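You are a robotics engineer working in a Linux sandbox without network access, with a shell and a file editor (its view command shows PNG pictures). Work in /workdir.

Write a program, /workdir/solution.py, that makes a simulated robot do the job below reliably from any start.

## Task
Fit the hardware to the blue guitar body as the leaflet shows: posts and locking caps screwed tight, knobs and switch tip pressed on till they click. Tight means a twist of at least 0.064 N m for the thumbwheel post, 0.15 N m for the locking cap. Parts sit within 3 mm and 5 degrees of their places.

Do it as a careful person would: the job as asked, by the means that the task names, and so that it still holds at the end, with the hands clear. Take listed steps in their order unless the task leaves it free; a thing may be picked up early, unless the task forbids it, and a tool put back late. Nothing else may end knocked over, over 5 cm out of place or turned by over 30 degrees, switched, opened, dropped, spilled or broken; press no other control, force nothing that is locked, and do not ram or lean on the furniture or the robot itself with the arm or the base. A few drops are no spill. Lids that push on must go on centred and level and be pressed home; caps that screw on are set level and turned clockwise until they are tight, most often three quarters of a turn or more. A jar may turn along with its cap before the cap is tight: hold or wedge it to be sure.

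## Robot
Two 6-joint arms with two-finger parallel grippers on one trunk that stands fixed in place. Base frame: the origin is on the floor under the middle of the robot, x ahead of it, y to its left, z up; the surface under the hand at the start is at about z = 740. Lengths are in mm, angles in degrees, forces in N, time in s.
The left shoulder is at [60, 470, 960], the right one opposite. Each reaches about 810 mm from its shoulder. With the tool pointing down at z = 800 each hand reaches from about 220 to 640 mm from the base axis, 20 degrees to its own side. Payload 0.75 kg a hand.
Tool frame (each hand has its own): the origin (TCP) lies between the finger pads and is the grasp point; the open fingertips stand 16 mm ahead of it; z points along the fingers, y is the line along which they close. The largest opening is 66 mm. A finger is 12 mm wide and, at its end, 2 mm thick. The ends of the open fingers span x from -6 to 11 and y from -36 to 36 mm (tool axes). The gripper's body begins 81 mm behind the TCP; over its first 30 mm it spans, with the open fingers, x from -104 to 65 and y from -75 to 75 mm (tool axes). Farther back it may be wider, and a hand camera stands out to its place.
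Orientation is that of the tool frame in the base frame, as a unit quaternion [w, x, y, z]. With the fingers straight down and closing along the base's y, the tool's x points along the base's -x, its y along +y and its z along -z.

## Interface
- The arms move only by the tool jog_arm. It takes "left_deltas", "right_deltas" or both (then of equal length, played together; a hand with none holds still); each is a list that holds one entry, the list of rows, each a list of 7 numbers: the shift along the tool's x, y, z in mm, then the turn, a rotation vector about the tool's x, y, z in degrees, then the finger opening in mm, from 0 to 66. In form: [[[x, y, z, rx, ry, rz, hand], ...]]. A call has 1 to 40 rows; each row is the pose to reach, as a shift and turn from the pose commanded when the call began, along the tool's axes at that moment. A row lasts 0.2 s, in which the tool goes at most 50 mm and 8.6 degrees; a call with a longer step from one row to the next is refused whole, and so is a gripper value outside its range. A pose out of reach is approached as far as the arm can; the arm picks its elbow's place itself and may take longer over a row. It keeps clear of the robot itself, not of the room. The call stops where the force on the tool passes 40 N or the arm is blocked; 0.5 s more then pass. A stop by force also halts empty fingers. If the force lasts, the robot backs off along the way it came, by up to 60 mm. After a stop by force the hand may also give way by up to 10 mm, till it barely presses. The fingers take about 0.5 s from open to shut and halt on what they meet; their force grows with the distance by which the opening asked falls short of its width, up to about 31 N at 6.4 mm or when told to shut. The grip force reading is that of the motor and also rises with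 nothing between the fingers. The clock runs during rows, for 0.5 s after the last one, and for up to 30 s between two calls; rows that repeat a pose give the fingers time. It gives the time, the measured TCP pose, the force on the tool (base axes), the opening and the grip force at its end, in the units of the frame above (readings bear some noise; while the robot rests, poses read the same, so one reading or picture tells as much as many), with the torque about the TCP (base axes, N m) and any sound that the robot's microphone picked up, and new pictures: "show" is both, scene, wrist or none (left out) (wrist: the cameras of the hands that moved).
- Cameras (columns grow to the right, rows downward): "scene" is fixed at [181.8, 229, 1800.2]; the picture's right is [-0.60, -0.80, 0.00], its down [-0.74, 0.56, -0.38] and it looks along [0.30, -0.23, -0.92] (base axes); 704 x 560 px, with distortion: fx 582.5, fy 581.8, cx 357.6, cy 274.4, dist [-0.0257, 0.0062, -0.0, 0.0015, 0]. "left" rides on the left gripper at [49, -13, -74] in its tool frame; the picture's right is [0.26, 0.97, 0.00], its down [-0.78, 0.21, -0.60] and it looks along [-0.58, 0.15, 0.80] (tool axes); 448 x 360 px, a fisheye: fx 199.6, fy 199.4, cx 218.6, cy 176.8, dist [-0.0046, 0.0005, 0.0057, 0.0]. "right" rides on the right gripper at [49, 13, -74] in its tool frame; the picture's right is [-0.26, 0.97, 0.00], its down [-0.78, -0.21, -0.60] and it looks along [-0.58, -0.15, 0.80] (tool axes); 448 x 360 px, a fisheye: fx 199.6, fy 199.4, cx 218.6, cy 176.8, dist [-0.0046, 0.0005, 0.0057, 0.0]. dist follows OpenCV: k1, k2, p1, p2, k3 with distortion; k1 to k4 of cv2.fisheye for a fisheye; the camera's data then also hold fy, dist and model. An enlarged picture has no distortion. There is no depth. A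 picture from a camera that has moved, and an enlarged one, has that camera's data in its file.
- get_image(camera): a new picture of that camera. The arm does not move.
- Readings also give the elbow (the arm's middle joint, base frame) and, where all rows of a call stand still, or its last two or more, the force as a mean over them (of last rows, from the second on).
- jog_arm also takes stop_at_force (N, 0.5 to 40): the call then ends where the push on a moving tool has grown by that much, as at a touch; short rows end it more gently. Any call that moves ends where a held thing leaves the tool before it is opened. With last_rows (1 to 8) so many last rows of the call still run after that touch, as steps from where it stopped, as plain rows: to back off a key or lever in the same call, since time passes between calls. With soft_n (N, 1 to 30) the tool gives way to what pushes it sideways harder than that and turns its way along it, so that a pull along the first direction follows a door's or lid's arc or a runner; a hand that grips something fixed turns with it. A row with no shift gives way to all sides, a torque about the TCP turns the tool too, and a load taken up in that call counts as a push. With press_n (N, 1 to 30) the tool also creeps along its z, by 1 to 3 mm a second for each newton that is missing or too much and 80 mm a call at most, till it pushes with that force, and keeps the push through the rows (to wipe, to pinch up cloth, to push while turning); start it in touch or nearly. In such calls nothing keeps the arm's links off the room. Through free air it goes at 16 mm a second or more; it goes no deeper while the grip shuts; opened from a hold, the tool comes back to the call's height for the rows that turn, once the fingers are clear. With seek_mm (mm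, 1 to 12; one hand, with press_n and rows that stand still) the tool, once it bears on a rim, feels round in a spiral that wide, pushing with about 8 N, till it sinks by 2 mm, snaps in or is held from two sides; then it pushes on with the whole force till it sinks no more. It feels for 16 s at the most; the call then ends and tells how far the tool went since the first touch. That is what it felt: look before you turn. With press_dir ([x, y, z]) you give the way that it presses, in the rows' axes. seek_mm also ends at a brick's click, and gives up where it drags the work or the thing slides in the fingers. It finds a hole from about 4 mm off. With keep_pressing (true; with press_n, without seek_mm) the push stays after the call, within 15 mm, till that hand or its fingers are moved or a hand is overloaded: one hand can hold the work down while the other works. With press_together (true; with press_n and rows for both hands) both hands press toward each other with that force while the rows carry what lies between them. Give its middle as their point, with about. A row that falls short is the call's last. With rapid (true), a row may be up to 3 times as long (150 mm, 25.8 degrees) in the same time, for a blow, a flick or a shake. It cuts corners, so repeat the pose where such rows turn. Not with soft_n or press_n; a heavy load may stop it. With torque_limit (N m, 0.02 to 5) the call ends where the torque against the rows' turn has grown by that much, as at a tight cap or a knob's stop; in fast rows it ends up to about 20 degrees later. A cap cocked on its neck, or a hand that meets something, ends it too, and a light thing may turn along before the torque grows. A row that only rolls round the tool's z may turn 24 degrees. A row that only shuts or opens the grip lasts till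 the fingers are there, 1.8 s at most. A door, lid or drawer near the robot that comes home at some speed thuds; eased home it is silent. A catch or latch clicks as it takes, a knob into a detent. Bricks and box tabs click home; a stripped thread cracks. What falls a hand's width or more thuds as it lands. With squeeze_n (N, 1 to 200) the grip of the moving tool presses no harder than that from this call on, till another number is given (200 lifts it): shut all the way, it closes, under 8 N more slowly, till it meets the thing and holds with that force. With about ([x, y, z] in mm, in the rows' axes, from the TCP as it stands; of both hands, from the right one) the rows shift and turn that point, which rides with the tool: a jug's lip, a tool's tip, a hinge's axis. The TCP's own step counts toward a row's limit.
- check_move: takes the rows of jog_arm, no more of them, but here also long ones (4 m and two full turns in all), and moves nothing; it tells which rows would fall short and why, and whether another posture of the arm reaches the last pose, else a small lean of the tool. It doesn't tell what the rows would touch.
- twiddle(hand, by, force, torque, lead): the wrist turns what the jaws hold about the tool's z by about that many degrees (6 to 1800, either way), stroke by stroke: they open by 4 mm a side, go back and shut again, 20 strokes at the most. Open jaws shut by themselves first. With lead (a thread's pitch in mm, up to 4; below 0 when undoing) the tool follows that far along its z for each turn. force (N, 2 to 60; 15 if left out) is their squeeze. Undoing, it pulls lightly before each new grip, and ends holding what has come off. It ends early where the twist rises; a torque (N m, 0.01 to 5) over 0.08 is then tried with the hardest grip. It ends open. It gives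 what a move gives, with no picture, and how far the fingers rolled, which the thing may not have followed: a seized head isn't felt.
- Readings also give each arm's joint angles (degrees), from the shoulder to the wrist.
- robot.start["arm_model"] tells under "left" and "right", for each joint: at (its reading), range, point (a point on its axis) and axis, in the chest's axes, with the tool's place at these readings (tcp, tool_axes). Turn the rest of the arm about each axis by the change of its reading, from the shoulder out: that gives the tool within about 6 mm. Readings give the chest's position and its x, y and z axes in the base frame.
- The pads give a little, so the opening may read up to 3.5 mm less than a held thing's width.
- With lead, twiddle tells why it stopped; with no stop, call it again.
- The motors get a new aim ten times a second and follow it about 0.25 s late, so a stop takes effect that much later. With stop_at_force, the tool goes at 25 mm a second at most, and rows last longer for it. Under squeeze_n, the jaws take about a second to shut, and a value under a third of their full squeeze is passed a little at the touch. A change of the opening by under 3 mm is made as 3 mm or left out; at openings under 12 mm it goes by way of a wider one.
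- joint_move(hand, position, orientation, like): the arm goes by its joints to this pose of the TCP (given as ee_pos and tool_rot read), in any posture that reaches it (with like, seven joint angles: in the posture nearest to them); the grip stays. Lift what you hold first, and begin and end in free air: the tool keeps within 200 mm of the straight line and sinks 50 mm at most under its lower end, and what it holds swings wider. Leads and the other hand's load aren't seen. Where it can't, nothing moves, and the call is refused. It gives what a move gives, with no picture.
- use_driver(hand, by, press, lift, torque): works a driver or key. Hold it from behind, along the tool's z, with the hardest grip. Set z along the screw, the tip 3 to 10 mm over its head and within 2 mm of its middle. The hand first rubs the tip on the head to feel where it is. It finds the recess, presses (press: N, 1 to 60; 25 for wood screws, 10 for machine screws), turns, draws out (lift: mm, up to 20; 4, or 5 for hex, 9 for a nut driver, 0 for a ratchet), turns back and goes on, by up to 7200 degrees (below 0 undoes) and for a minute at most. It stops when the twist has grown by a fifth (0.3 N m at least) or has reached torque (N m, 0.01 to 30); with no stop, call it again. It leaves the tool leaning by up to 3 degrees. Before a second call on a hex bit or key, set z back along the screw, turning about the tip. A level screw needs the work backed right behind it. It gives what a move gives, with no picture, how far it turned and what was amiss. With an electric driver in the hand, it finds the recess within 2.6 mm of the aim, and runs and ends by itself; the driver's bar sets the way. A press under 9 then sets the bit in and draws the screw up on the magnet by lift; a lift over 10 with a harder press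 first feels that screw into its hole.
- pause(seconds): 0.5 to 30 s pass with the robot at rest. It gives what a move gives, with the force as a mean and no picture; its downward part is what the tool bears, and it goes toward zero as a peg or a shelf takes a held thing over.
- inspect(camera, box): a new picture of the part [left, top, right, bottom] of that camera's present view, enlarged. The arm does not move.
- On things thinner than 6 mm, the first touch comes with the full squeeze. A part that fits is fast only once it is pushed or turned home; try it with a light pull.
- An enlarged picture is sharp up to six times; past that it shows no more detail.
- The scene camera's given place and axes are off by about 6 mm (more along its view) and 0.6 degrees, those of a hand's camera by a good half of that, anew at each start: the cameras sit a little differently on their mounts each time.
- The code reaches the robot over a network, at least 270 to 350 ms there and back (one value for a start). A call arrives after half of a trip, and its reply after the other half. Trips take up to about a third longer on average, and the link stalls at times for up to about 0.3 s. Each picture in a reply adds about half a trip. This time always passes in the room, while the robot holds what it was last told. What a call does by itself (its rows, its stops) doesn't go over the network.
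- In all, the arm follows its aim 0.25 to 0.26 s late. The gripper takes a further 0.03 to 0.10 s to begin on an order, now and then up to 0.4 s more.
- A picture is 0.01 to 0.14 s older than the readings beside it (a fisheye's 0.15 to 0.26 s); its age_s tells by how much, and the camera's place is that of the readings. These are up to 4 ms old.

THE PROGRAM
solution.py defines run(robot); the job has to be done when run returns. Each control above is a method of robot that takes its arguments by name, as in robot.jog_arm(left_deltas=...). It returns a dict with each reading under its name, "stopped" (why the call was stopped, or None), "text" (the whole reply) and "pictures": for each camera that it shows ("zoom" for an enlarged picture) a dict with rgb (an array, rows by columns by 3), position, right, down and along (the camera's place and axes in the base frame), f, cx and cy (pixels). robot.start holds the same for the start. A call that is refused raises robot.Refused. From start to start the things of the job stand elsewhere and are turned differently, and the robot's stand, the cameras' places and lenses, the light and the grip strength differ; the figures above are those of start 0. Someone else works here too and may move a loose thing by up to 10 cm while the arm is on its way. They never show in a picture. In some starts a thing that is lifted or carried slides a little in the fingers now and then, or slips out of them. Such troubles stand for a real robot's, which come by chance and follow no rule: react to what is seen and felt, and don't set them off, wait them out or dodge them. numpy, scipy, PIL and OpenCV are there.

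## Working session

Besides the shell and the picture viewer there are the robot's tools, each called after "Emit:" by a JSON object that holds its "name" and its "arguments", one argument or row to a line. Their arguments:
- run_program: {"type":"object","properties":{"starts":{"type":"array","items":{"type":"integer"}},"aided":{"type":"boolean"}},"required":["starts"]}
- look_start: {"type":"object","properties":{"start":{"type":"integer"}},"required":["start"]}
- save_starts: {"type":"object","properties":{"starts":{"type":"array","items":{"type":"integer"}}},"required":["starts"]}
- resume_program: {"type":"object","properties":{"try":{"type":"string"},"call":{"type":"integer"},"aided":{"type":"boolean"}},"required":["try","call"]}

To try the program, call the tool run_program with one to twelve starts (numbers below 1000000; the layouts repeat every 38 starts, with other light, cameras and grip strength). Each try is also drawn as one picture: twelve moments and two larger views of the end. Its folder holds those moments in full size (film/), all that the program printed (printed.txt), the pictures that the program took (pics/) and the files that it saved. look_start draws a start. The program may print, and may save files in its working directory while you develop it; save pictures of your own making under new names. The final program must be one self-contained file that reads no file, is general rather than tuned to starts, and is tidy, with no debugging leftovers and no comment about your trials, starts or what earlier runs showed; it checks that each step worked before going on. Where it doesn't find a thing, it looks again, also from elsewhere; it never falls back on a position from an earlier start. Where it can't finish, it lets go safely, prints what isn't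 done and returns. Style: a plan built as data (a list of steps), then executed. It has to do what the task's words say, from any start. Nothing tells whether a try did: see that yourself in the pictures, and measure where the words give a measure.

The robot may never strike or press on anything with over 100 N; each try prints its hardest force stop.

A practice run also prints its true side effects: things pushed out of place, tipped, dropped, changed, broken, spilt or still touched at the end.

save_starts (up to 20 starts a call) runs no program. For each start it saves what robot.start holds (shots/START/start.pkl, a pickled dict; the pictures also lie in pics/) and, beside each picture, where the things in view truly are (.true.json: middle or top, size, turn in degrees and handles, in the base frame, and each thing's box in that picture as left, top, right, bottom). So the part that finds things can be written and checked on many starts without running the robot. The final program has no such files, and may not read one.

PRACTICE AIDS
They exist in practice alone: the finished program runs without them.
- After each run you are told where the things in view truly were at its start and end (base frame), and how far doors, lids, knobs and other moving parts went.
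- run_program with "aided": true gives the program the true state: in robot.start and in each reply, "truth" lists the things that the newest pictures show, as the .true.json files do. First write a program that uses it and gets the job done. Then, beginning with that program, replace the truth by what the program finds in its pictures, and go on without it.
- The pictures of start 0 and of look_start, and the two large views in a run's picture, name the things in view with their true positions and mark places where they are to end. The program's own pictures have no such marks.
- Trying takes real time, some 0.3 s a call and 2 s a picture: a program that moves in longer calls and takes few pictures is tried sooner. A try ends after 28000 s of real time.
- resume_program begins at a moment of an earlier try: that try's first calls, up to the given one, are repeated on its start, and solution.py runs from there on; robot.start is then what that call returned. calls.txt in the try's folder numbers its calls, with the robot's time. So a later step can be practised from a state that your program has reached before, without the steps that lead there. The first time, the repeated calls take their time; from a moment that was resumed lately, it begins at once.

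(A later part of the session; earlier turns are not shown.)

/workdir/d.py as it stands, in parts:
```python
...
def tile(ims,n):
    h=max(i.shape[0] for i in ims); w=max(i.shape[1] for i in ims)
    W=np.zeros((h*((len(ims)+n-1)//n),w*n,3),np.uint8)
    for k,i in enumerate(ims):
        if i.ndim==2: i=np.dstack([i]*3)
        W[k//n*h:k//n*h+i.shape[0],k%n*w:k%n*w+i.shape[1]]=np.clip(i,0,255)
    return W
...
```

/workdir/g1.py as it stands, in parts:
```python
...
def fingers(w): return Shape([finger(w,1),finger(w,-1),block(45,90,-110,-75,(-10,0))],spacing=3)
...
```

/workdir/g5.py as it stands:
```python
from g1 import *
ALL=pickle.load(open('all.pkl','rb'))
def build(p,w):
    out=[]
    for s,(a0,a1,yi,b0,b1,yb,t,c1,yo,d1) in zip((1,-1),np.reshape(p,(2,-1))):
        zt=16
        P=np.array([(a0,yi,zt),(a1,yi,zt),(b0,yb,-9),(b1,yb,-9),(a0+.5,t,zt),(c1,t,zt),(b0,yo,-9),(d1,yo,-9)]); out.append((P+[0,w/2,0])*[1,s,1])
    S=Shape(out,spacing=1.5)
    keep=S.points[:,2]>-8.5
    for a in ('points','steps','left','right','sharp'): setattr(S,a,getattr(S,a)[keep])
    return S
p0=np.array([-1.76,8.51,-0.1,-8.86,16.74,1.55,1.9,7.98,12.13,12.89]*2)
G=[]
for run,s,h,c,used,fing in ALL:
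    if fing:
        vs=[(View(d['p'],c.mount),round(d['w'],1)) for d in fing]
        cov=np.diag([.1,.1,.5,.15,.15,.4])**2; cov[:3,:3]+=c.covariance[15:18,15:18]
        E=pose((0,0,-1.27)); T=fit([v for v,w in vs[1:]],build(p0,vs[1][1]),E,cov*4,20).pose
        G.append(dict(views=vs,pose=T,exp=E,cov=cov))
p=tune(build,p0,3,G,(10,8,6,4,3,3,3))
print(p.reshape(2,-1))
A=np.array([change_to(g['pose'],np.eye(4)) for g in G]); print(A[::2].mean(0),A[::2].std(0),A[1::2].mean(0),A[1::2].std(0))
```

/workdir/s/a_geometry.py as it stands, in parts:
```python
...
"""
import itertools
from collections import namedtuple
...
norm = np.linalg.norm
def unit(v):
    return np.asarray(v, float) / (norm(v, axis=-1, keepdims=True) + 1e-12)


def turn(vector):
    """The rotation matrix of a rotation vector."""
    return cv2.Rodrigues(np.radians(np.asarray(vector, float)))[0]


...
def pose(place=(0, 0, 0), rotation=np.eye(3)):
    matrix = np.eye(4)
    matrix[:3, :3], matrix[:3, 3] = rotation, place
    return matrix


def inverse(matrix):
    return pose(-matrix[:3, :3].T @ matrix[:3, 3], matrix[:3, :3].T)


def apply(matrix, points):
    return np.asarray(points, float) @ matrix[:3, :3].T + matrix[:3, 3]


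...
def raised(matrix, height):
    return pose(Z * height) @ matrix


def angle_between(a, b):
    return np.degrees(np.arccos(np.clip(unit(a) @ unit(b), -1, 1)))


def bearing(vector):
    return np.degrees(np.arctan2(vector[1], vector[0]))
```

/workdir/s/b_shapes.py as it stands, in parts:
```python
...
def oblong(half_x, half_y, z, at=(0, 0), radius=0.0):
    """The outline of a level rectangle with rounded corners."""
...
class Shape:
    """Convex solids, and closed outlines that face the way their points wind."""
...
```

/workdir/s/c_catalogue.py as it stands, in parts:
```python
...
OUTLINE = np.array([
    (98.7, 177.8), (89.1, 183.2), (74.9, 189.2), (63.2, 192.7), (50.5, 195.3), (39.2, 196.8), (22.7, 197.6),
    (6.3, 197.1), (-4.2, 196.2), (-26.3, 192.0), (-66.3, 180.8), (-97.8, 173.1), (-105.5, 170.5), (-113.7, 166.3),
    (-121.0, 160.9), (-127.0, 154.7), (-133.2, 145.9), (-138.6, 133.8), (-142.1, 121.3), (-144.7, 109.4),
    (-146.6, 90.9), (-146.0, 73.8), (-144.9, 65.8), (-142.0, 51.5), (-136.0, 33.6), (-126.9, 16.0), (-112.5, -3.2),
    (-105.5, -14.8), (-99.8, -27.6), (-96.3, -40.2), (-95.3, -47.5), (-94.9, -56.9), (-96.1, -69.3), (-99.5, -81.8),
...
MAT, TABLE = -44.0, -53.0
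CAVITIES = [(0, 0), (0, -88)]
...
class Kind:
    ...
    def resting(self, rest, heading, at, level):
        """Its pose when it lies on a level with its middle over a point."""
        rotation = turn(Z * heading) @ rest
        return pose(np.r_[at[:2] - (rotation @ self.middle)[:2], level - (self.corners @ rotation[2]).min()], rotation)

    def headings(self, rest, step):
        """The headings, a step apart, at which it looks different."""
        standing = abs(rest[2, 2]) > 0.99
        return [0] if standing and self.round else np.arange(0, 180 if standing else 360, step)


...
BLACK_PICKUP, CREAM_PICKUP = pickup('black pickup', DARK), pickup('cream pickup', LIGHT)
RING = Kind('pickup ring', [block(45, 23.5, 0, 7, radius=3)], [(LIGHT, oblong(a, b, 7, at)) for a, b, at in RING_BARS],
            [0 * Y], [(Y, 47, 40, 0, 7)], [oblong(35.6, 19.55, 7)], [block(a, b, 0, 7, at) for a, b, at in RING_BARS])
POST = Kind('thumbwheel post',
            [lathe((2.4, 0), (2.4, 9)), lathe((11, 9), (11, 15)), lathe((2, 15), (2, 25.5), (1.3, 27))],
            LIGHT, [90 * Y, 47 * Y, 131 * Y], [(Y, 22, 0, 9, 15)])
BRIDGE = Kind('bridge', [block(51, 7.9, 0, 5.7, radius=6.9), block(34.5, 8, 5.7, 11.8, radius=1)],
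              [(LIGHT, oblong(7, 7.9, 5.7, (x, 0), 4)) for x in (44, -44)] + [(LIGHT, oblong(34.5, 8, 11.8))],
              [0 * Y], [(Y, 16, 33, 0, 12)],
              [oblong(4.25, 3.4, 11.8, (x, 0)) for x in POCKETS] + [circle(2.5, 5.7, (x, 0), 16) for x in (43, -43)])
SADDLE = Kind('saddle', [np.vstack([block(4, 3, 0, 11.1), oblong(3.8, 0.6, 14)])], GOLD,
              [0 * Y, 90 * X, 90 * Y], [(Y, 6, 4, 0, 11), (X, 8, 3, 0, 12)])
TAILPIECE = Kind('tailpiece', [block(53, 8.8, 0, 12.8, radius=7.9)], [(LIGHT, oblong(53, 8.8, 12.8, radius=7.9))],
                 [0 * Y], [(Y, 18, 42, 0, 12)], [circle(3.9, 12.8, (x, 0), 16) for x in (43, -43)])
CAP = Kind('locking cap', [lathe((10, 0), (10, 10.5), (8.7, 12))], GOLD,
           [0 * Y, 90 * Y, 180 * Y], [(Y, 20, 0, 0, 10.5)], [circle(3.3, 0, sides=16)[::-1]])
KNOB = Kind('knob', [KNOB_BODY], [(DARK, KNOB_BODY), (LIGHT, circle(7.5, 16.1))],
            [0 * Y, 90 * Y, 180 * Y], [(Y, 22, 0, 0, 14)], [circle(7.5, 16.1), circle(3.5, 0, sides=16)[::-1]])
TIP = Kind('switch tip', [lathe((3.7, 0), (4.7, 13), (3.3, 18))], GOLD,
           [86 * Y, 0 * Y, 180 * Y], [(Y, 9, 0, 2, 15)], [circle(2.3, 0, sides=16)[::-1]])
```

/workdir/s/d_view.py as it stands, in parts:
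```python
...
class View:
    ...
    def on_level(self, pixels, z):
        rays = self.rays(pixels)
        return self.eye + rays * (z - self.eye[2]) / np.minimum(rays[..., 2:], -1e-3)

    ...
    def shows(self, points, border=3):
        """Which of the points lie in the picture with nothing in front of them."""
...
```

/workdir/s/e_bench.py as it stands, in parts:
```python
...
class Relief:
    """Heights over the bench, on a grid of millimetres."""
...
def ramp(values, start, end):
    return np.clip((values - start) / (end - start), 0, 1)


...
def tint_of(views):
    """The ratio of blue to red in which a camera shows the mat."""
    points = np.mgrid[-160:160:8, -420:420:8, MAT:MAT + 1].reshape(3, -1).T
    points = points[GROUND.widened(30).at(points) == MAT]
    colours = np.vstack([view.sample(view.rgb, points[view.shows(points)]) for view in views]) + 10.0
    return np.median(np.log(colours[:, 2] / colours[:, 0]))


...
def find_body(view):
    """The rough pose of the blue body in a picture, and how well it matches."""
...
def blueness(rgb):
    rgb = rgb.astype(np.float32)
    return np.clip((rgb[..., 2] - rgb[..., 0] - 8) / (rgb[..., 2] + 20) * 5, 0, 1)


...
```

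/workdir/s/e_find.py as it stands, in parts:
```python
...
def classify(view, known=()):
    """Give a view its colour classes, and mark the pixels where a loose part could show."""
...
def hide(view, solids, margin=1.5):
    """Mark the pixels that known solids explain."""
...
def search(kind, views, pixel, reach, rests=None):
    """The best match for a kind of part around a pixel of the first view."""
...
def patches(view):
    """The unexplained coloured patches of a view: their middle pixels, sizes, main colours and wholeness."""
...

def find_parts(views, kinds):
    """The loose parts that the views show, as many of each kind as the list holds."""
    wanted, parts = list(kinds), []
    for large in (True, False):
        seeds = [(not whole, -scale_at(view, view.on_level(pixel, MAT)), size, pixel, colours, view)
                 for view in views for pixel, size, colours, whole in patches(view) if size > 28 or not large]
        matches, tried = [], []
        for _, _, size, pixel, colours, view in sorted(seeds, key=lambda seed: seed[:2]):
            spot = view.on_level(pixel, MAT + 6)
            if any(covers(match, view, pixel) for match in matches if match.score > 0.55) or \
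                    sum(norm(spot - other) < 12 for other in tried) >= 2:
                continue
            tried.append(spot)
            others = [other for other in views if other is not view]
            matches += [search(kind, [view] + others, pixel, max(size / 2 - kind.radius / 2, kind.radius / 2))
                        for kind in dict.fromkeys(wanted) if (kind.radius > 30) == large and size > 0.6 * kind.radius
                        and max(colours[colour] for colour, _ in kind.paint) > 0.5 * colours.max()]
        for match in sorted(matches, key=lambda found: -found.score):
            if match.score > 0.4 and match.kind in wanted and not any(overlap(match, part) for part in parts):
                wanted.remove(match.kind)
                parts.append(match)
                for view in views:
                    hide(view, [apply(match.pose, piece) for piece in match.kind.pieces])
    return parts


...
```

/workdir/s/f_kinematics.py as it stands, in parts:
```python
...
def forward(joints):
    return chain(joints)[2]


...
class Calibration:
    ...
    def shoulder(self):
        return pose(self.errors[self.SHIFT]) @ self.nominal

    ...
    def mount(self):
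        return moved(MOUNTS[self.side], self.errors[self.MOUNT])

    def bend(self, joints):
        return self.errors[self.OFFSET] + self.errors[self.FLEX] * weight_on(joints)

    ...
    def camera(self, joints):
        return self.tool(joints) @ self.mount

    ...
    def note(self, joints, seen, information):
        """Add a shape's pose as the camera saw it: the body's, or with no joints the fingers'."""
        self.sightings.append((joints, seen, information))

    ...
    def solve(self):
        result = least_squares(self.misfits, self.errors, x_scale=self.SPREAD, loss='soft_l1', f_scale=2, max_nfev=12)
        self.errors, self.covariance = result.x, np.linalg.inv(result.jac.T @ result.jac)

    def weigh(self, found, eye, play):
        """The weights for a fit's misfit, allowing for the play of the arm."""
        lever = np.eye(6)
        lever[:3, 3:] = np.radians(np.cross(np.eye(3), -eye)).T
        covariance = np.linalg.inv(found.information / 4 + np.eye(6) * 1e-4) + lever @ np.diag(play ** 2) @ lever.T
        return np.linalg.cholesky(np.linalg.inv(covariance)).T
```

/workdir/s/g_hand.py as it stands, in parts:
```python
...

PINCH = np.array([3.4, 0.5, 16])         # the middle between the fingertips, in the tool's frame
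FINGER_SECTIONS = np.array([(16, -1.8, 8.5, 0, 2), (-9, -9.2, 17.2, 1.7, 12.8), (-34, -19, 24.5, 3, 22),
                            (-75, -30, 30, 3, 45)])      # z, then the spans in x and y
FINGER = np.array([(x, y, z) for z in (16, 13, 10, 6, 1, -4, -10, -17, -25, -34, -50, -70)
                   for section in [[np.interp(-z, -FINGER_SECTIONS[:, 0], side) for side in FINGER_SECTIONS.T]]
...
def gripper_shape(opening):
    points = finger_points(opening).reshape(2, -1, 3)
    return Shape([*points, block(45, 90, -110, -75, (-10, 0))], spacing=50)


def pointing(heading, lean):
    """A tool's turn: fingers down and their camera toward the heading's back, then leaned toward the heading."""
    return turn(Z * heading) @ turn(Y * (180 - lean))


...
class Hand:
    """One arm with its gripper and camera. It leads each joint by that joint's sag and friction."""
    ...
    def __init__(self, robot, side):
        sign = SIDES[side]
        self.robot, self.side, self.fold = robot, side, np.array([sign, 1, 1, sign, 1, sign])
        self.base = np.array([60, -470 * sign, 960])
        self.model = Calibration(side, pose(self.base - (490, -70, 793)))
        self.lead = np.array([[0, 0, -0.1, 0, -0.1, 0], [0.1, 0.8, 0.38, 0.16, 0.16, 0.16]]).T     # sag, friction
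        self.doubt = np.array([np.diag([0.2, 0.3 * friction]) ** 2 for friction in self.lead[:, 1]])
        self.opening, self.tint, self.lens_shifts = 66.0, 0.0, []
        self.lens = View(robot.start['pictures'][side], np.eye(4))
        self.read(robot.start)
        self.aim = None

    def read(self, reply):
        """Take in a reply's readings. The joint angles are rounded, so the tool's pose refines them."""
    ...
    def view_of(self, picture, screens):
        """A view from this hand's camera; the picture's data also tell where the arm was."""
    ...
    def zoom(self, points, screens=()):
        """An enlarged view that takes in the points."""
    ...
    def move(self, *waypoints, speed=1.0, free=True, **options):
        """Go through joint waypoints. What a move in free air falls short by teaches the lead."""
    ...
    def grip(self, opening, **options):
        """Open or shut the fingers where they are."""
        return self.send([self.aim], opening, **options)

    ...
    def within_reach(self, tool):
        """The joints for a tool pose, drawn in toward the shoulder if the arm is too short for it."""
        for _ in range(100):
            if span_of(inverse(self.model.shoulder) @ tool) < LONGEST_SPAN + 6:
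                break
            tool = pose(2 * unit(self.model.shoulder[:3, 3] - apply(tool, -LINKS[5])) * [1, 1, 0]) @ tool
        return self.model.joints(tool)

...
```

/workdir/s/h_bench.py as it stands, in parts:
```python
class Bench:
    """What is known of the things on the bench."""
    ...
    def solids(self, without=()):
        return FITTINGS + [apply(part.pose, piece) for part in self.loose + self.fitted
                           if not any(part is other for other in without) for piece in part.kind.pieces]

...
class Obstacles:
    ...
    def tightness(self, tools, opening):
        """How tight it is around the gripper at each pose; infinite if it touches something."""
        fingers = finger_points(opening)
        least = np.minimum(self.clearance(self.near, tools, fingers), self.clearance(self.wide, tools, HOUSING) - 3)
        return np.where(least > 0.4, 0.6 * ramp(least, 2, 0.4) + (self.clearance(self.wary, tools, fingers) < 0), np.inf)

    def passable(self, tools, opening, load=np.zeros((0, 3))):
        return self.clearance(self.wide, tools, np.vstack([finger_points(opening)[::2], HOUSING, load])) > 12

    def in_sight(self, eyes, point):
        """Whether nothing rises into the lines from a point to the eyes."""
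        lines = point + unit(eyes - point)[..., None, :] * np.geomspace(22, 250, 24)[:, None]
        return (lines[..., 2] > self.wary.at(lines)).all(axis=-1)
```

```bash
cd /workdir; python g5.py; python - <<'E'
s=open('/workdir/s/g_hand.py').read()
s=s.replace("PINCH = np.array([3.4, 0.5, 16]) ","PINCH = np.array([3.4, 0.5, 14.75])")
s=s.replace("FINGER = np.array([(x, y, z) for z in","FINGER = np.array([(x, y, z - 16 + PINCH[2]) for z in")
s=s.replace('''def pointing(''','''def fingertips(opening):
    """The ends of the fingers as their camera sees them."""
    end = np.array([(-1.8, 0, 0), (8.5, 0, 0), (-1.3, 2, 0), (8, 2, 0),
                    (-9.2, 1.7, -25), (17.2, 1.7, -25), (-9.2, 12.8, -25), (13, 12.8, -25)]) + Y * opening / 2
    shape = Shape([end * [1, side, 1] + PINCH * [0, 1, 1] for side in (1, -1)], spacing=1.5)
    shape.sharp &= shape.points[:, 2] > PINCH[2] - 24.5
    return shape


def pointing(''')
open('/workdir/s/g_hand.py','w').write(s)
E
cat > s/i_plan.py <<'E'


# ------------------------------------------------------------------ planning

Grasps = namedtuple('Grasps', 'tools widths costs')          # tool poses in the part's frame
Transfer = namedtuple('Transfer', 'hand grasp width source target final cost')
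GAP = 3.5            # between a part and each open finger


@functools.cache
def grasps_of(kind):
    """Every way to pinch a part, with a cost that grows as the pads cover less of it."""
    tools, widths, covers = [], [], []
    for axis, width, half, low, high in kind.grips:
        along = np.cross(axis, Z)
        face = np.array([a * along + z * Z for a in np.arange(-half, half + 0.1) if abs(a) < 12
                         for z in np.arange(low + 0.25, high, 0.5)])
        first = len(covers)
        for lean, side in itertools.product(np.arange(0, 360, 7.5), (1, -1)):
            ahead = turn(axis * lean) @ -Z
            rotation = np.c_[np.cross(side * axis, ahead), side * axis, ahead]
            for depth, shift in itertools.product((-3, -1.5, 0, 1.5, 3, 5), (-2, 0, 2)):
                tips = Z * (low + high) / 2 + depth * ahead + shift * rotation[:, 0]
                across, _, behind = abs((tips - face) @ rotation[:, 0]), 0, (tips - face) @ ahead
                cover = (ramp(behind, 0.3, 2.5) * ramp(behind, 14, 6) * ramp(across, 6.5, 3)).sum()
                tools.append(pose(tips - rotation @ PINCH, rotation))
                widths.append(width)
                covers.append(cover * (1 - 0.03 * abs(shift)))
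        covers[first:] = np.array(covers[first:]) / max(covers[first:])
    good = np.array(covers) > 0.3
    return Grasps(np.array(tools)[good], np.array(widths)[good], 2 * (1 - np.array(covers)[good]))


def alike(kind, place):
    """The poses in which a part lies just as it does in this one."""
    if not kind.round:
        return [place, place @ pose(rotation=turn(Z * 180))]
    if abs(place[2, 2]) > np.cos(np.radians(10)):
        return [place @ pose(rotation=turn(Z * angle)) for angle in range(0, 360, 10)]
    side = unit(np.cross(Z, place[:3, 2]))
    place = pose(place[:3, 3], np.c_[np.cross(side, place[:3, 2]), side, place[:3, 2]])
    return [place, place @ pose(rotation=turn(Z * 180))]


def nearest_alike(kind, place, other):
    """Of the poses in which a part looks the same, the one nearest to another."""
    relative = place[:3, :3].T @ other[:3, :3]
    angle = np.degrees(np.arctan2(relative[1, 0] - relative[0, 1], relative[0, 0] + relative[1, 1]))
    return place @ pose(rotation=turn(Z * (angle if kind.round else 180 * round(angle / 180))))


class Station:
    """A place where a part lies or could be put, and what each hand's grasps cost there."""

    def __init__(self, kind, places, hands, toll=0.0, extra=None):
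        grasps = grasps_of(kind)
        self.places, self.hands, self.grasps, self.checked = places, hands, grasps, False
        self.costs = np.full((len(hands), len(places), len(grasps.costs)), np.inf, np.float32)
        for index, place in enumerate(places):
            lean = np.degrees(np.arccos(np.clip(-grasps.tools[:, :3, 2] @ place[2, :3], -1, 1)))
            usable = (lean < 60) & (abs(grasps.tools[:, :3, 1] @ place[2, :3]) < 0.65)
            tools = place @ grasps.tools[usable]
            for number, hand in enumerate(hands):
                joints, strain = hand.model.strain(tools)
                self.costs[number, index, usable] = (
                    strain + toll + (lean[usable] / 45) ** 2 * 0.5 + np.nan_to_num(abs(joints[:, 5]) + abs(joints[:, 3])) / 500
                    + (extra(hand, tools, place) if extra else 0))

    def check(self, obstacles):
        """Add what the surroundings cost. This is slow, so it is done only for promising stations."""
        self.checked = True
        cheap = self.costs <= self.costs.min(axis=1, keepdims=True) + (0.0 if len(self.places) <= 2 else 0.5) + 9 * (len(self.places) <= 2)
        places, grasps = np.nonzero((cheap & np.isfinite(self.costs)).any(axis=0))
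        added = np.full(self.costs.shape[1:], np.inf)
        for width in set(self.grasps.widths):
            chosen = np.flatnonzero(self.grasps.widths[grasps] == width)
            for batch in np.array_split(chosen, len(chosen) // 1000 + 1):
                tools = np.array(self.places)[places[batch]] @ self.grasps.tools[grasps[batch]]
                added[places[batch], grasps[batch]] = obstacles.tightness(tools, width + 2 * GAP)
        self.costs += added


def free_spots(kind, obstacles, hands):
    """Roomy spots on the mat or the body: the handiest for each hand, and some that both can reach."""
    def room(level):
        flat = (abs(obstacles.relief.heights - level) < 0.01).astype(np.uint8)
        return cv2.distanceTransform(flat, cv2.DIST_L2, 3)[::8, ::8]
    points = (np.mgrid[:Relief.SIZE[0]:8, :Relief.SIZE[1]:8].transpose(1, 2, 0) + Relief.CORNER).reshape(-1, 2)
    spots = []
    for level, toll in ((MAT, 0), (0, 1.5)):
        spare = room(level).ravel() - kind.radius
        ranges = [norm(points - hand.model.shoulder[:2, 3], axis=1) for hand in hands]
        for reach in [abs(distance - 420) for distance in ranges] * (level == MAT) + [np.maximum(*ranges)]:
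            cost = np.where(spare > 8, reach / 60 + 4 * ramp(spare, 45, 8), np.inf)
            for _ in range(2):
                best = cost.argmin()
                if np.isfinite(cost[best]):
                    spots.append((points[best], level, toll + 2 * ramp(spare[best], 30, 8)))
                    cost[norm(points - points[best], axis=1) < 70] = np.inf
    return spots


def plan(part, goal, hands, obstacles, at_goal=None):
    """The first of the cheapest run of transfers that takes a part to its goal, by way of set-downs if need be."""
    kind, grasps = part.kind, grasps_of(part.kind)
    source = Station(kind, alike(kind, part.pose), hands)
    target = Station(kind, alike(kind, goal), hands, extra=at_goal)
    stations = [source, target]
    source.check(obstacles)
    target.check(obstacles)
    direct = (source.costs.min(axis=1) + target.costs.min(axis=1) + grasps.costs).min() if part.level else np.inf
    if direct > SET_DOWN_COST:
        for at, level, toll in free_spots(kind, obstacles, hands):
            for rest in kind.rests[:1] + [rest for rest in kind.rests[1:] if kind.round]:
                if kind is not TIP or rest is kind.rests[0]:
                    stations += [Station(kind, alike(kind, kind.resting(rest, heading, at, level)), hands, toll / 2)
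                                 for heading in kind.headings(rest, 45)]
    while True:
        costs = np.array([station.costs.min(axis=1) + grasps.costs / 2 for station in stations]).reshape(len(stations), -1)
        remaining, following = np.r_[np.inf, 0, [np.inf] * (len(stations) - 2)], np.ones(len(stations), int)
        for _ in range(4):
            onward = costs + remaining[:, None] + SET_DOWN_COST
            totals = costs[2:] + onward.min(axis=0)
            remaining[2:], following[2:] = totals.min(axis=1, initial=np.inf), onward.argmin(axis=0)[totals.argmin(axis=1)]
        onward = costs + remaining[:, None]
        onward[2:] += SET_DOWN_COST
        onward[1] += 0 if part.level else np.inf
        choice = (costs[0] + onward.min(axis=0)).argmin()
        total, route = (costs[0] + onward.min(axis=0))[choice], [onward[:, choice].argmin()]
        if not np.isfinite(total):
            return None
        while route[-1] != 1:
            route.append(following[route[-1]])
        unchecked = [stations[index] for index in route if not stations[index].checked]
        if not unchecked:
            break
        for station in unchecked:
            station.check(obstacles)
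    number, grasp = divmod(choice, len(grasps.costs))
    places = [station.places[station.costs[number, :, grasp].argmin()] for station in (source, stations[route[0]])]
    return Transfer(hands[number], grasps.tools[grasp], grasps.widths[grasp], *places, route[0] == 1, (total, len(route)))


SET_DOWN_COST = 4.0
E
sed -i 's/^import itertools/import functools\nimport itertools/' s/a_geometry.py
cat > s/j_look.py <<'E'


# ------------------------------------------------------------------- looking

class Trouble(Exception):
    """A step did not work out."""


SIGHT = unit((-0.15, 0, 1))        # a line of sight that passes the fingers, in the tool's frame
STANCES = np.array([pointing(heading, lean) for heading in range(0, 360, 15) for lean in range(-42, 60, 10)])
CALIBRATION_POSES = [(60, 150, 0, 0), (70, 95, 80, 10), (20, 110, 150, -25), (90, 135, -75, 15), (30, 95, -140, -30),
                     (150, 110, 0, 35), (120, 185, 0, -20), (10, 85, 20, 40)]     # back, up, heading, lean
SURVEY_POINTS = [(x, y, MAT) for y in (335, -345) for x in (-115, 25, 165)]
LANDMARKS = Shape([], [np.c_[OUTLINE, np.zeros(len(OUTLINE))]] + [oblong(35.5, 19.5, 0, at) for at in CAVITIES], 4)


def ball(point, radius):
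    return point + radius * np.vstack([np.eye(3), -np.eye(3)])


class Lookout:
    """Moves the hands about the bench and looks at it."""

    def __init__(self, robot):
        self.robot, self.bench = robot, Bench()
        self.hands = [Hand(robot, side) for side in SIDES]
        self.out = list(self.hands)

    def park(self, hand):
        self.travel(hand, hand.model.shoulder @ Hand.HOME, opening=None if hand.opening else 40, alone=False)
        self.out.remove(hand)

    def travel(self, hand, tool, load=np.zeros((0, 3)), alone=True, **options):
        """Take a hand to a pose, over whatever is in the way. The other hand withdraws first."""
        if alone:
            for other in [other for other in self.out if other is not hand]:
                self.park(other)
            self.out = [hand]
        obstacles, start, goal = self.bench.obstacles(), hand.tool, hand.within_reach(tool)
        opening = max(hand.width, options.get('opening') or 0)
        for level in np.r_[-100, np.arange(-20, 260, 20)]:
            ends = [hand.within_reach(raised(end, max(level - end[2, 3], 0))) for end in (start, tool)]
            between = np.linspace(*ends, int(abs(ends[1] - ends[0]).max() / 1.5) + 2)
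            tools = np.array([hand.model.shoulder @ forward(joints + bend) for bend in [hand.model.bend(goal)] for joints in between])
            away = np.minimum(*[norm(tools[:, :2, 3] - end[:2, 3], axis=1) + norm(tools[:, :3, :2] - end[:3, :2], axis=(1, 2)) * 60
                                for end in (start, tool)]) > 6
            if obstacles.passable(tools[away], opening, load).all():
                break
        waypoints = [joints for joints, end in zip(ends, (start, tool)) if level > end[2, 3]]
        return hand.move(*waypoints, goal, **options)

    def calibrate(self, hand):
        """Learn where the hand truly is from pictures of the body and of its own fingers."""
        model, views = hand.model, []
        for number, (back, height, heading, lean) in enumerate(CALIBRATION_POSES):
            outward = unit(-model.shoulder[:3, 3] * [1, 1, 0])
            rotation = pointing(bearing(outward) - heading * SIDES[hand.side], lean)
            tool = pose(Z * height - outward * back, rotation)
            joints = hand.within_reach(tool)
            if (joints < JOINT_RANGE[0]).any() or (joints > JOINT_RANGE[1]).any():
                continue
            self.travel(hand, tool, show='wrist', opening=66)
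            view, place = hand.view_of(hand.reply['pictures'][hand.side], []), np.eye(4)
            if len(views) < 3:
                view.use(blueness(view.rgb) * 100)
                place = fit([view], LANDMARKS, find_body(view)[0], [30, 30, 10, 5, 5, 5], 30).pose
                view.use(view.rgb)
            found = fit([view], LANDMARKS, place, [30, 30, 10, 5, 5, 5], 8)
            if found.score > 0.45 and found.seen > 25:
                model.note(view.joints, inverse(view.camera) @ found.pose, model.weigh(found, view.eye, model.PLAY))
                model.solve()
                views.append(view)
        if len(views) < 5:
            raise Trouble(f'the {hand.side} camera does not find the guitar body')
        self.find_fingers(hand)
        for view in views:
            view.camera, view.screens = model.camera(view.joints), [(gripper_shape(66), model.tool(view.joints), 3)]
        hand.tint = tint_of(views)
        for view in views:
            view.tint = hand.tint
        return views

    def find_fingers(self, hand):
        hand.grip(24)
        view = hand.zoom(apply(hand.tool, ball(PINCH - 8 * Z, 24)))
        view.camera, view.screens = hand.model.mount, []
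        spread = np.diag([0.1, 0.1, 0.3, 0.15, 0.15, 0.4]) ** 2
        spread[:3, :3] += hand.model.covariance[hand.model.MOUNT, hand.model.MOUNT][:3, :3]
        found = fit([view], fingertips(hand.width), np.eye(4), 4 * spread, 20)
        if found.score > 0.4:
            play = np.r_[0.1, 0.1, 0.3, 0.3, 0.3, 0.5]
            hand.model.note(None, inverse(view.camera) @ found.pose, hand.model.weigh(found, view.eye, play))
            hand.model.solve()

    def viewpoint(self, point, distance, slant=25, unlike=(), hands=None):
        """A hand, and a pose from which it sees a point from a direction unlike the given ones."""
        obstacles, choices = self.bench.obstacles(), []
        for hand, further in itertools.product(hands or self.hands, (1, 1.3, 1.7)):
            sights = STANCES @ SIGHT
            tools = np.tile(np.eye(4), (len(STANCES), 1, 1))
            tools[:, :3, :3], eyes = STANCES, point - distance * further * sights
            tools[:, :3, 3] = eyes - STANCES @ hand.model.mount[:3, 3]
            joints, costs = hand.model.strain(tools)
            costs += (abs(np.degrees(np.arccos(-sights[:, 2])) - slant) / 20 + 4 * (further - 1) + 2 * (hand not in self.out)
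                      + np.nan_to_num(abs(joints - hand.joints)).max(axis=1) / 60 + 5 * ~obstacles.in_sight(eyes, point)
                      + sum(6 * ramp(norm(sights - other, axis=1), 0.7, 0.2) for other in unlike))
            costs[~obstacles.passable(tools, 66)] = np.inf
            choices.append((costs.min(), len(choices), hand, tools[costs.argmin()]))
        cost, _, hand, tool = min(choices)
        if not np.isfinite(cost):
            raise Trouble('no camera can get near')
        return hand, tool

    def picture(self, hand, point, radius, without=()):
        """A classified view of a point's surroundings from where the hand is."""
        view = hand.zoom(ball(point, radius), self.bench.screens)
        classify(view, self.bench.solids(without))
        return view

    def survey(self, points, unlike=()):
        """Look over the surroundings of the points, and take note of the parts that were not known."""
        wide = []
        for point in np.array(points, float):
            hand, tool = self.viewpoint(point, 250, 22, unlike)
            self.travel(hand, tool, opening=66)
            view = self.picture(hand, point, 135)
            wide = [view] + wide[:2]
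            self.note_parts(wide, True)
            tried = []
            while spots := [spot for pixel, size, _, whole in patches(view) for spot in [view.on_level(pixel, MAT + 5)]
                            if whole and size < 60 and all(norm(spot - other) > 15 for other in tried)
                            and angle_between(view.eye - spot, Z) < 50]:
                tried.append(spots[0])
                self.note_parts([self.picture(hand, spots[0], 40)] + wide, False)

    def note_parts(self, views, large):
        self.bench.loose += find_parts(views, large)
E
python - <<'E'
s=open('/workdir/s/e_find.py').read()
s=s[:s.index('def find_parts')]+'''def find_parts(views, large):
    """The large or the small parts that explain the first view's patches. They are then marked as explained."""
    view, parts = views[0], []
    for pixel, size, colours, whole in sorted(patches(view), key=lambda patch: -patch[1]):
        for _ in range(3):
            kinds = [kind for kind in KINDS if (kind.radius > 30) == large and size > 0.7 * kind.radius
                     and max(colours[colour] for colour, _ in kind.paint) > 0.5 * colours.max()]
            matches = [search(kind, views, pixel, max(size - kind.radius, kind.radius) / 2) for kind in kinds]
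            best = max(matches, key=lambda found: found.score, default=None)
            if best is None or best.score < 0.45 or view.shows(apply(best.pose, best.kind.corners)).mean() < 0.85:
                break
            parts.append(best)
            for other in views:
                hide(other, [apply(best.pose, piece) for piece in best.kind.pieces])
            if size < 2.6 * best.kind.radius:
                break
    return parts
'''
open('/workdir/s/e_find.py','w').write(s)
s=open('/workdir/s/c_catalogue.py').read()
s+="KINDS = [BLACK_PICKUP, CREAM_PICKUP, RING, POST, BRIDGE, SADDLE, TAILPIECE, CAP, KNOB, TIP]\n"
open('/workdir/s/c_catalogue.py','w').write(s)
E
```

```text
p [-1.77  8.51  0.38 -9.35 17.16  2.16  2.51  7.93 13.32 13.12 -1.77  8.49 -0.59 -9.13 17.21  1.08  1.33  7.99 12.28 12.99] 
  sd [0.1  0.07 0.09 0.15 0.07 0.1  0.18 0.08 0.28 0.09 0.11 0.07 0.09 0.16 0.08 0.1  0.18 0.1  0.48 0.29] score 0.7
[[-1.77  8.51  0.38 -9.35 17.16  2.16  2.51  7.93 13.32 13.12]
 [-1.77  8.49 -0.59 -9.13 17.21  1.08  1.33  7.99 12.28 12.99]]
[ 0.13  0.13 -1.35 -0.01 -0.03  0.45] [0.23 0.26 0.71 0.14 0.08 0.13] [-0.12 -0.05 -1.29  0.01  0.03 -0.22] [0.13 0.14 0.6  0.07 0.08 0.21]
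```

```bash
cd /workdir; ls; ls s exp runs; wc -l s/*.py; cat s/a_geometry.py s/b_shapes.py
```

```text
all.pkl
cal.pkl
cal2.pkl
d.py
dev.py
exp
g1.py
g10.py
g11.py
g12.py
g13.py
g14.py
g2.py
g3.py
g4.py
g5.py
g6.py
g7.py
g8.py
g9.py
mkdata.py
offs.pkl
outline.txt
outline0.npy
outline1.npy
outline2.npy
pics
runs
s
shots
solution.py
src
start0
t1.py
t2.py
t3.py
v1.py
v2.py
v3.py
v4.py
v5.py
v6.py
v7.py
views.pkl
exp:
base.py
e1.py
e2.py
e3.py
e4.py
e5.py

runs:
002_start0
003_start0
004_start0
004_start1
004_start2
005_start0
005_start1
006_start0
006_start2
007_start0
007_start1
007_start10
007_start11
007_start12
007_start15
007_start18
007_start19
007_start2
007_start4
007_start6
007_start8

s:
a_geometry.py
b_shapes.py
c_catalogue.py
d_view.py
e_bench.py
e_find.py
f_kinematics.py
g_hand.py
h_bench.py
i_plan.py
j_look.py
   71 s/a_geometry.py
   78 s/b_shapes.py
  107 s/c_catalogue.py
  130 s/d_view.py
  121 s/e_bench.py
  195 s/e_find.py
  128 s/f_kinematics.py
  201 s/g_hand.py
   53 s/h_bench.py
  144 s/i_plan.py
  137 s/j_look.py
 1365 total
"""Fits the hardware to the guitar body.

All poses are 4 x 4 matrices in the guitar's frame: the origin is the middle of the
bridge pickup's cavity on the body's top, z points up and the neck lies toward -y.
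Lengths are in mm, angles in degrees.
"""
import functools
import itertools
from collections import namedtuple

import cv2
import numpy as np
from scipy.optimize import least_squares
from scipy.spatial import ConvexHull
from scipy.spatial.transform import Rotation

# ------------------------------------------------------------------ geometry

X, Y, Z = np.eye(3)
norm = np.linalg.norm


def unit(v):
    return np.asarray(v, float) / (norm(v, axis=-1, keepdims=True) + 1e-12)


def turn(vector):
    """The rotation matrix of a rotation vector."""
    return cv2.Rodrigues(np.radians(np.asarray(vector, float)))[0]


def turn_of(matrix):
    """The rotation vector of a rotation or pose matrix."""
    return Rotation.from_matrix(matrix[:3, :3]).as_rotvec(degrees=True)


def pose(place=(0, 0, 0), rotation=np.eye(3)):
    matrix = np.eye(4)
    matrix[:3, :3], matrix[:3, 3] = rotation, place
    return matrix


def inverse(matrix):
    return pose(-matrix[:3, :3].T @ matrix[:3, 3], matrix[:3, :3].T)


def apply(matrix, points):
    return np.asarray(points, float) @ matrix[:3, :3].T + matrix[:3, 3]


def moved(matrix, change):
    """A pose shifted by change[:3] and turned about its own origin by change[3:]."""
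    return pose(matrix[:3, 3] + change[:3], turn(change[3:]) @ matrix[:3, :3])


def change_to(goal, matrix):
    """The change that moves a pose to the goal."""
    return np.r_[goal[:3, 3] - matrix[:3, 3], turn_of(goal[:3, :3] @ matrix[:3, :3].T)]


def raised(matrix, height):
    return pose(Z * height) @ matrix


def angle_between(a, b):
    return np.degrees(np.arccos(np.clip(unit(a) @ unit(b), -1, 1)))


def bearing(vector):
    return np.degrees(np.arctan2(vector[1], vector[0]))


# -------------------------------------------------------------------- shapes

def circle(radius, z, at=(0, 0), sides=32):
    angles = np.arange(sides) * 2 * np.pi / sides
    return np.c_[at[0] + radius * np.cos(angles), at[1] + radius * np.sin(angles), np.full(sides, float(z))]


def oblong(half_x, half_y, z, at=(0, 0), radius=0.0):
    """The outline of a level rectangle with rounded corners."""
    arc = np.radians(np.linspace(0, 90, 6 if radius else 1))
    points = [(sx * (half_x - radius) + radius * np.cos(a + k * np.pi / 2),
               sy * (half_y - radius) + radius * np.sin(a + k * np.pi / 2))
              for k, (sx, sy) in enumerate(((1, 1), (-1, 1), (-1, -1), (1, -1))) for a in arc]
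    return np.c_[np.add(points, at), np.full(len(points), float(z))]


def lathe(*profile, at=(0, 0), sides=32):
    """A round solid, from pairs of radius and height."""
    return np.vstack([circle(radius, z, at, sides) for radius, z in profile])


def block(half_x, half_y, bottom, top, at=(0, 0), radius=0.0):
    return np.vstack([oblong(half_x, half_y, z, at, radius) for z in (bottom, top)])


class Shape:
    """Convex solids, and closed outlines that face the way their points wind."""

    def __init__(self, solids, outlines=(), spacing=1.0):
        self.solids, self.planes, edges = [], [], []
        for points in solids:
            hull = ConvexHull(points)
            self.solids.append(points[hull.vertices])
            self.planes.append(np.unique(hull.equations.round(5) + 0.0, axis=0))
            normals = hull.equations[:, :3]
            for face, (corners, neighbours) in enumerate(zip(hull.simplices, hull.neighbors)):
                edges += [(*points[np.delete(corners, k)], normals[face], normals[other])
                          for k, other in enumerate(neighbours)
                          if other > face and normals[face] @ normals[other] < 0.99999]
        for points in outlines:
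            following = np.roll(points, -1, axis=0)
            facing = unit(np.cross(points, following).sum(axis=0))
            edges += [(a, b, facing, facing) for a, b in zip(points, following)]
        samples = []
        for a, b, left, right in edges:
            count = int(norm(b - a) / spacing + 0.999)
            samples += [(a + (b - a) * (k + 0.5) / count, (b - a) / count, left, right) for k in range(count)]
        self.points, self.steps, self.left, self.right = np.array(samples).transpose(1, 0, 2)
        self.sharp = (self.left * self.right).sum(axis=1) < np.cos(np.radians(35))
        self.sharp |= (self.left == self.right).all(axis=1)
        self.radius = norm(self.points, axis=1).max()

    def hides(self, points, eye, margin=-0.15):
        """Which of the points the solids, grown by the margin, hide from the eye."""
        hidden = np.zeros(len(points), bool)
        for planes in self.planes:
            outside = points @ planes[:, :3].T + planes[:, 3] - margin
            rate = (eye - points) @ planes[:, :3].T
            crossing = -outside / np.where(abs(rate) < 1e-9, 1e-9, rate)
            enter = np.where(rate < 0, crossing, 0).max(axis=1)
            leave = np.where(rate >= 0, crossing, 1).min(axis=1)
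            hidden |= np.maximum(enter, 0) < np.minimum(leave, 1)
        return hidden

    def distance(self, points):
        """How far the points lie outside the solids; it errs on the near side."""
        return np.min([(points @ planes[:, :3].T + planes[:, 3]).max(axis=1) for planes in self.planes], axis=0)

    def visible_edges(self, eye):
        """The edge samples seen from the eye, and whether each lies on a silhouette."""
        sight = eye - self.points
        left, right = (sight * self.left).sum(axis=1) > 0, (sight * self.right).sum(axis=1) > 0
        seen = np.flatnonzero((left != right) | (self.sharp & left & right))
        if len(self.planes) > 1 or self.sharp.all():
            seen = seen[~self.hides(self.points[seen], eye)]
        return seen, (left != right)[seen]
```

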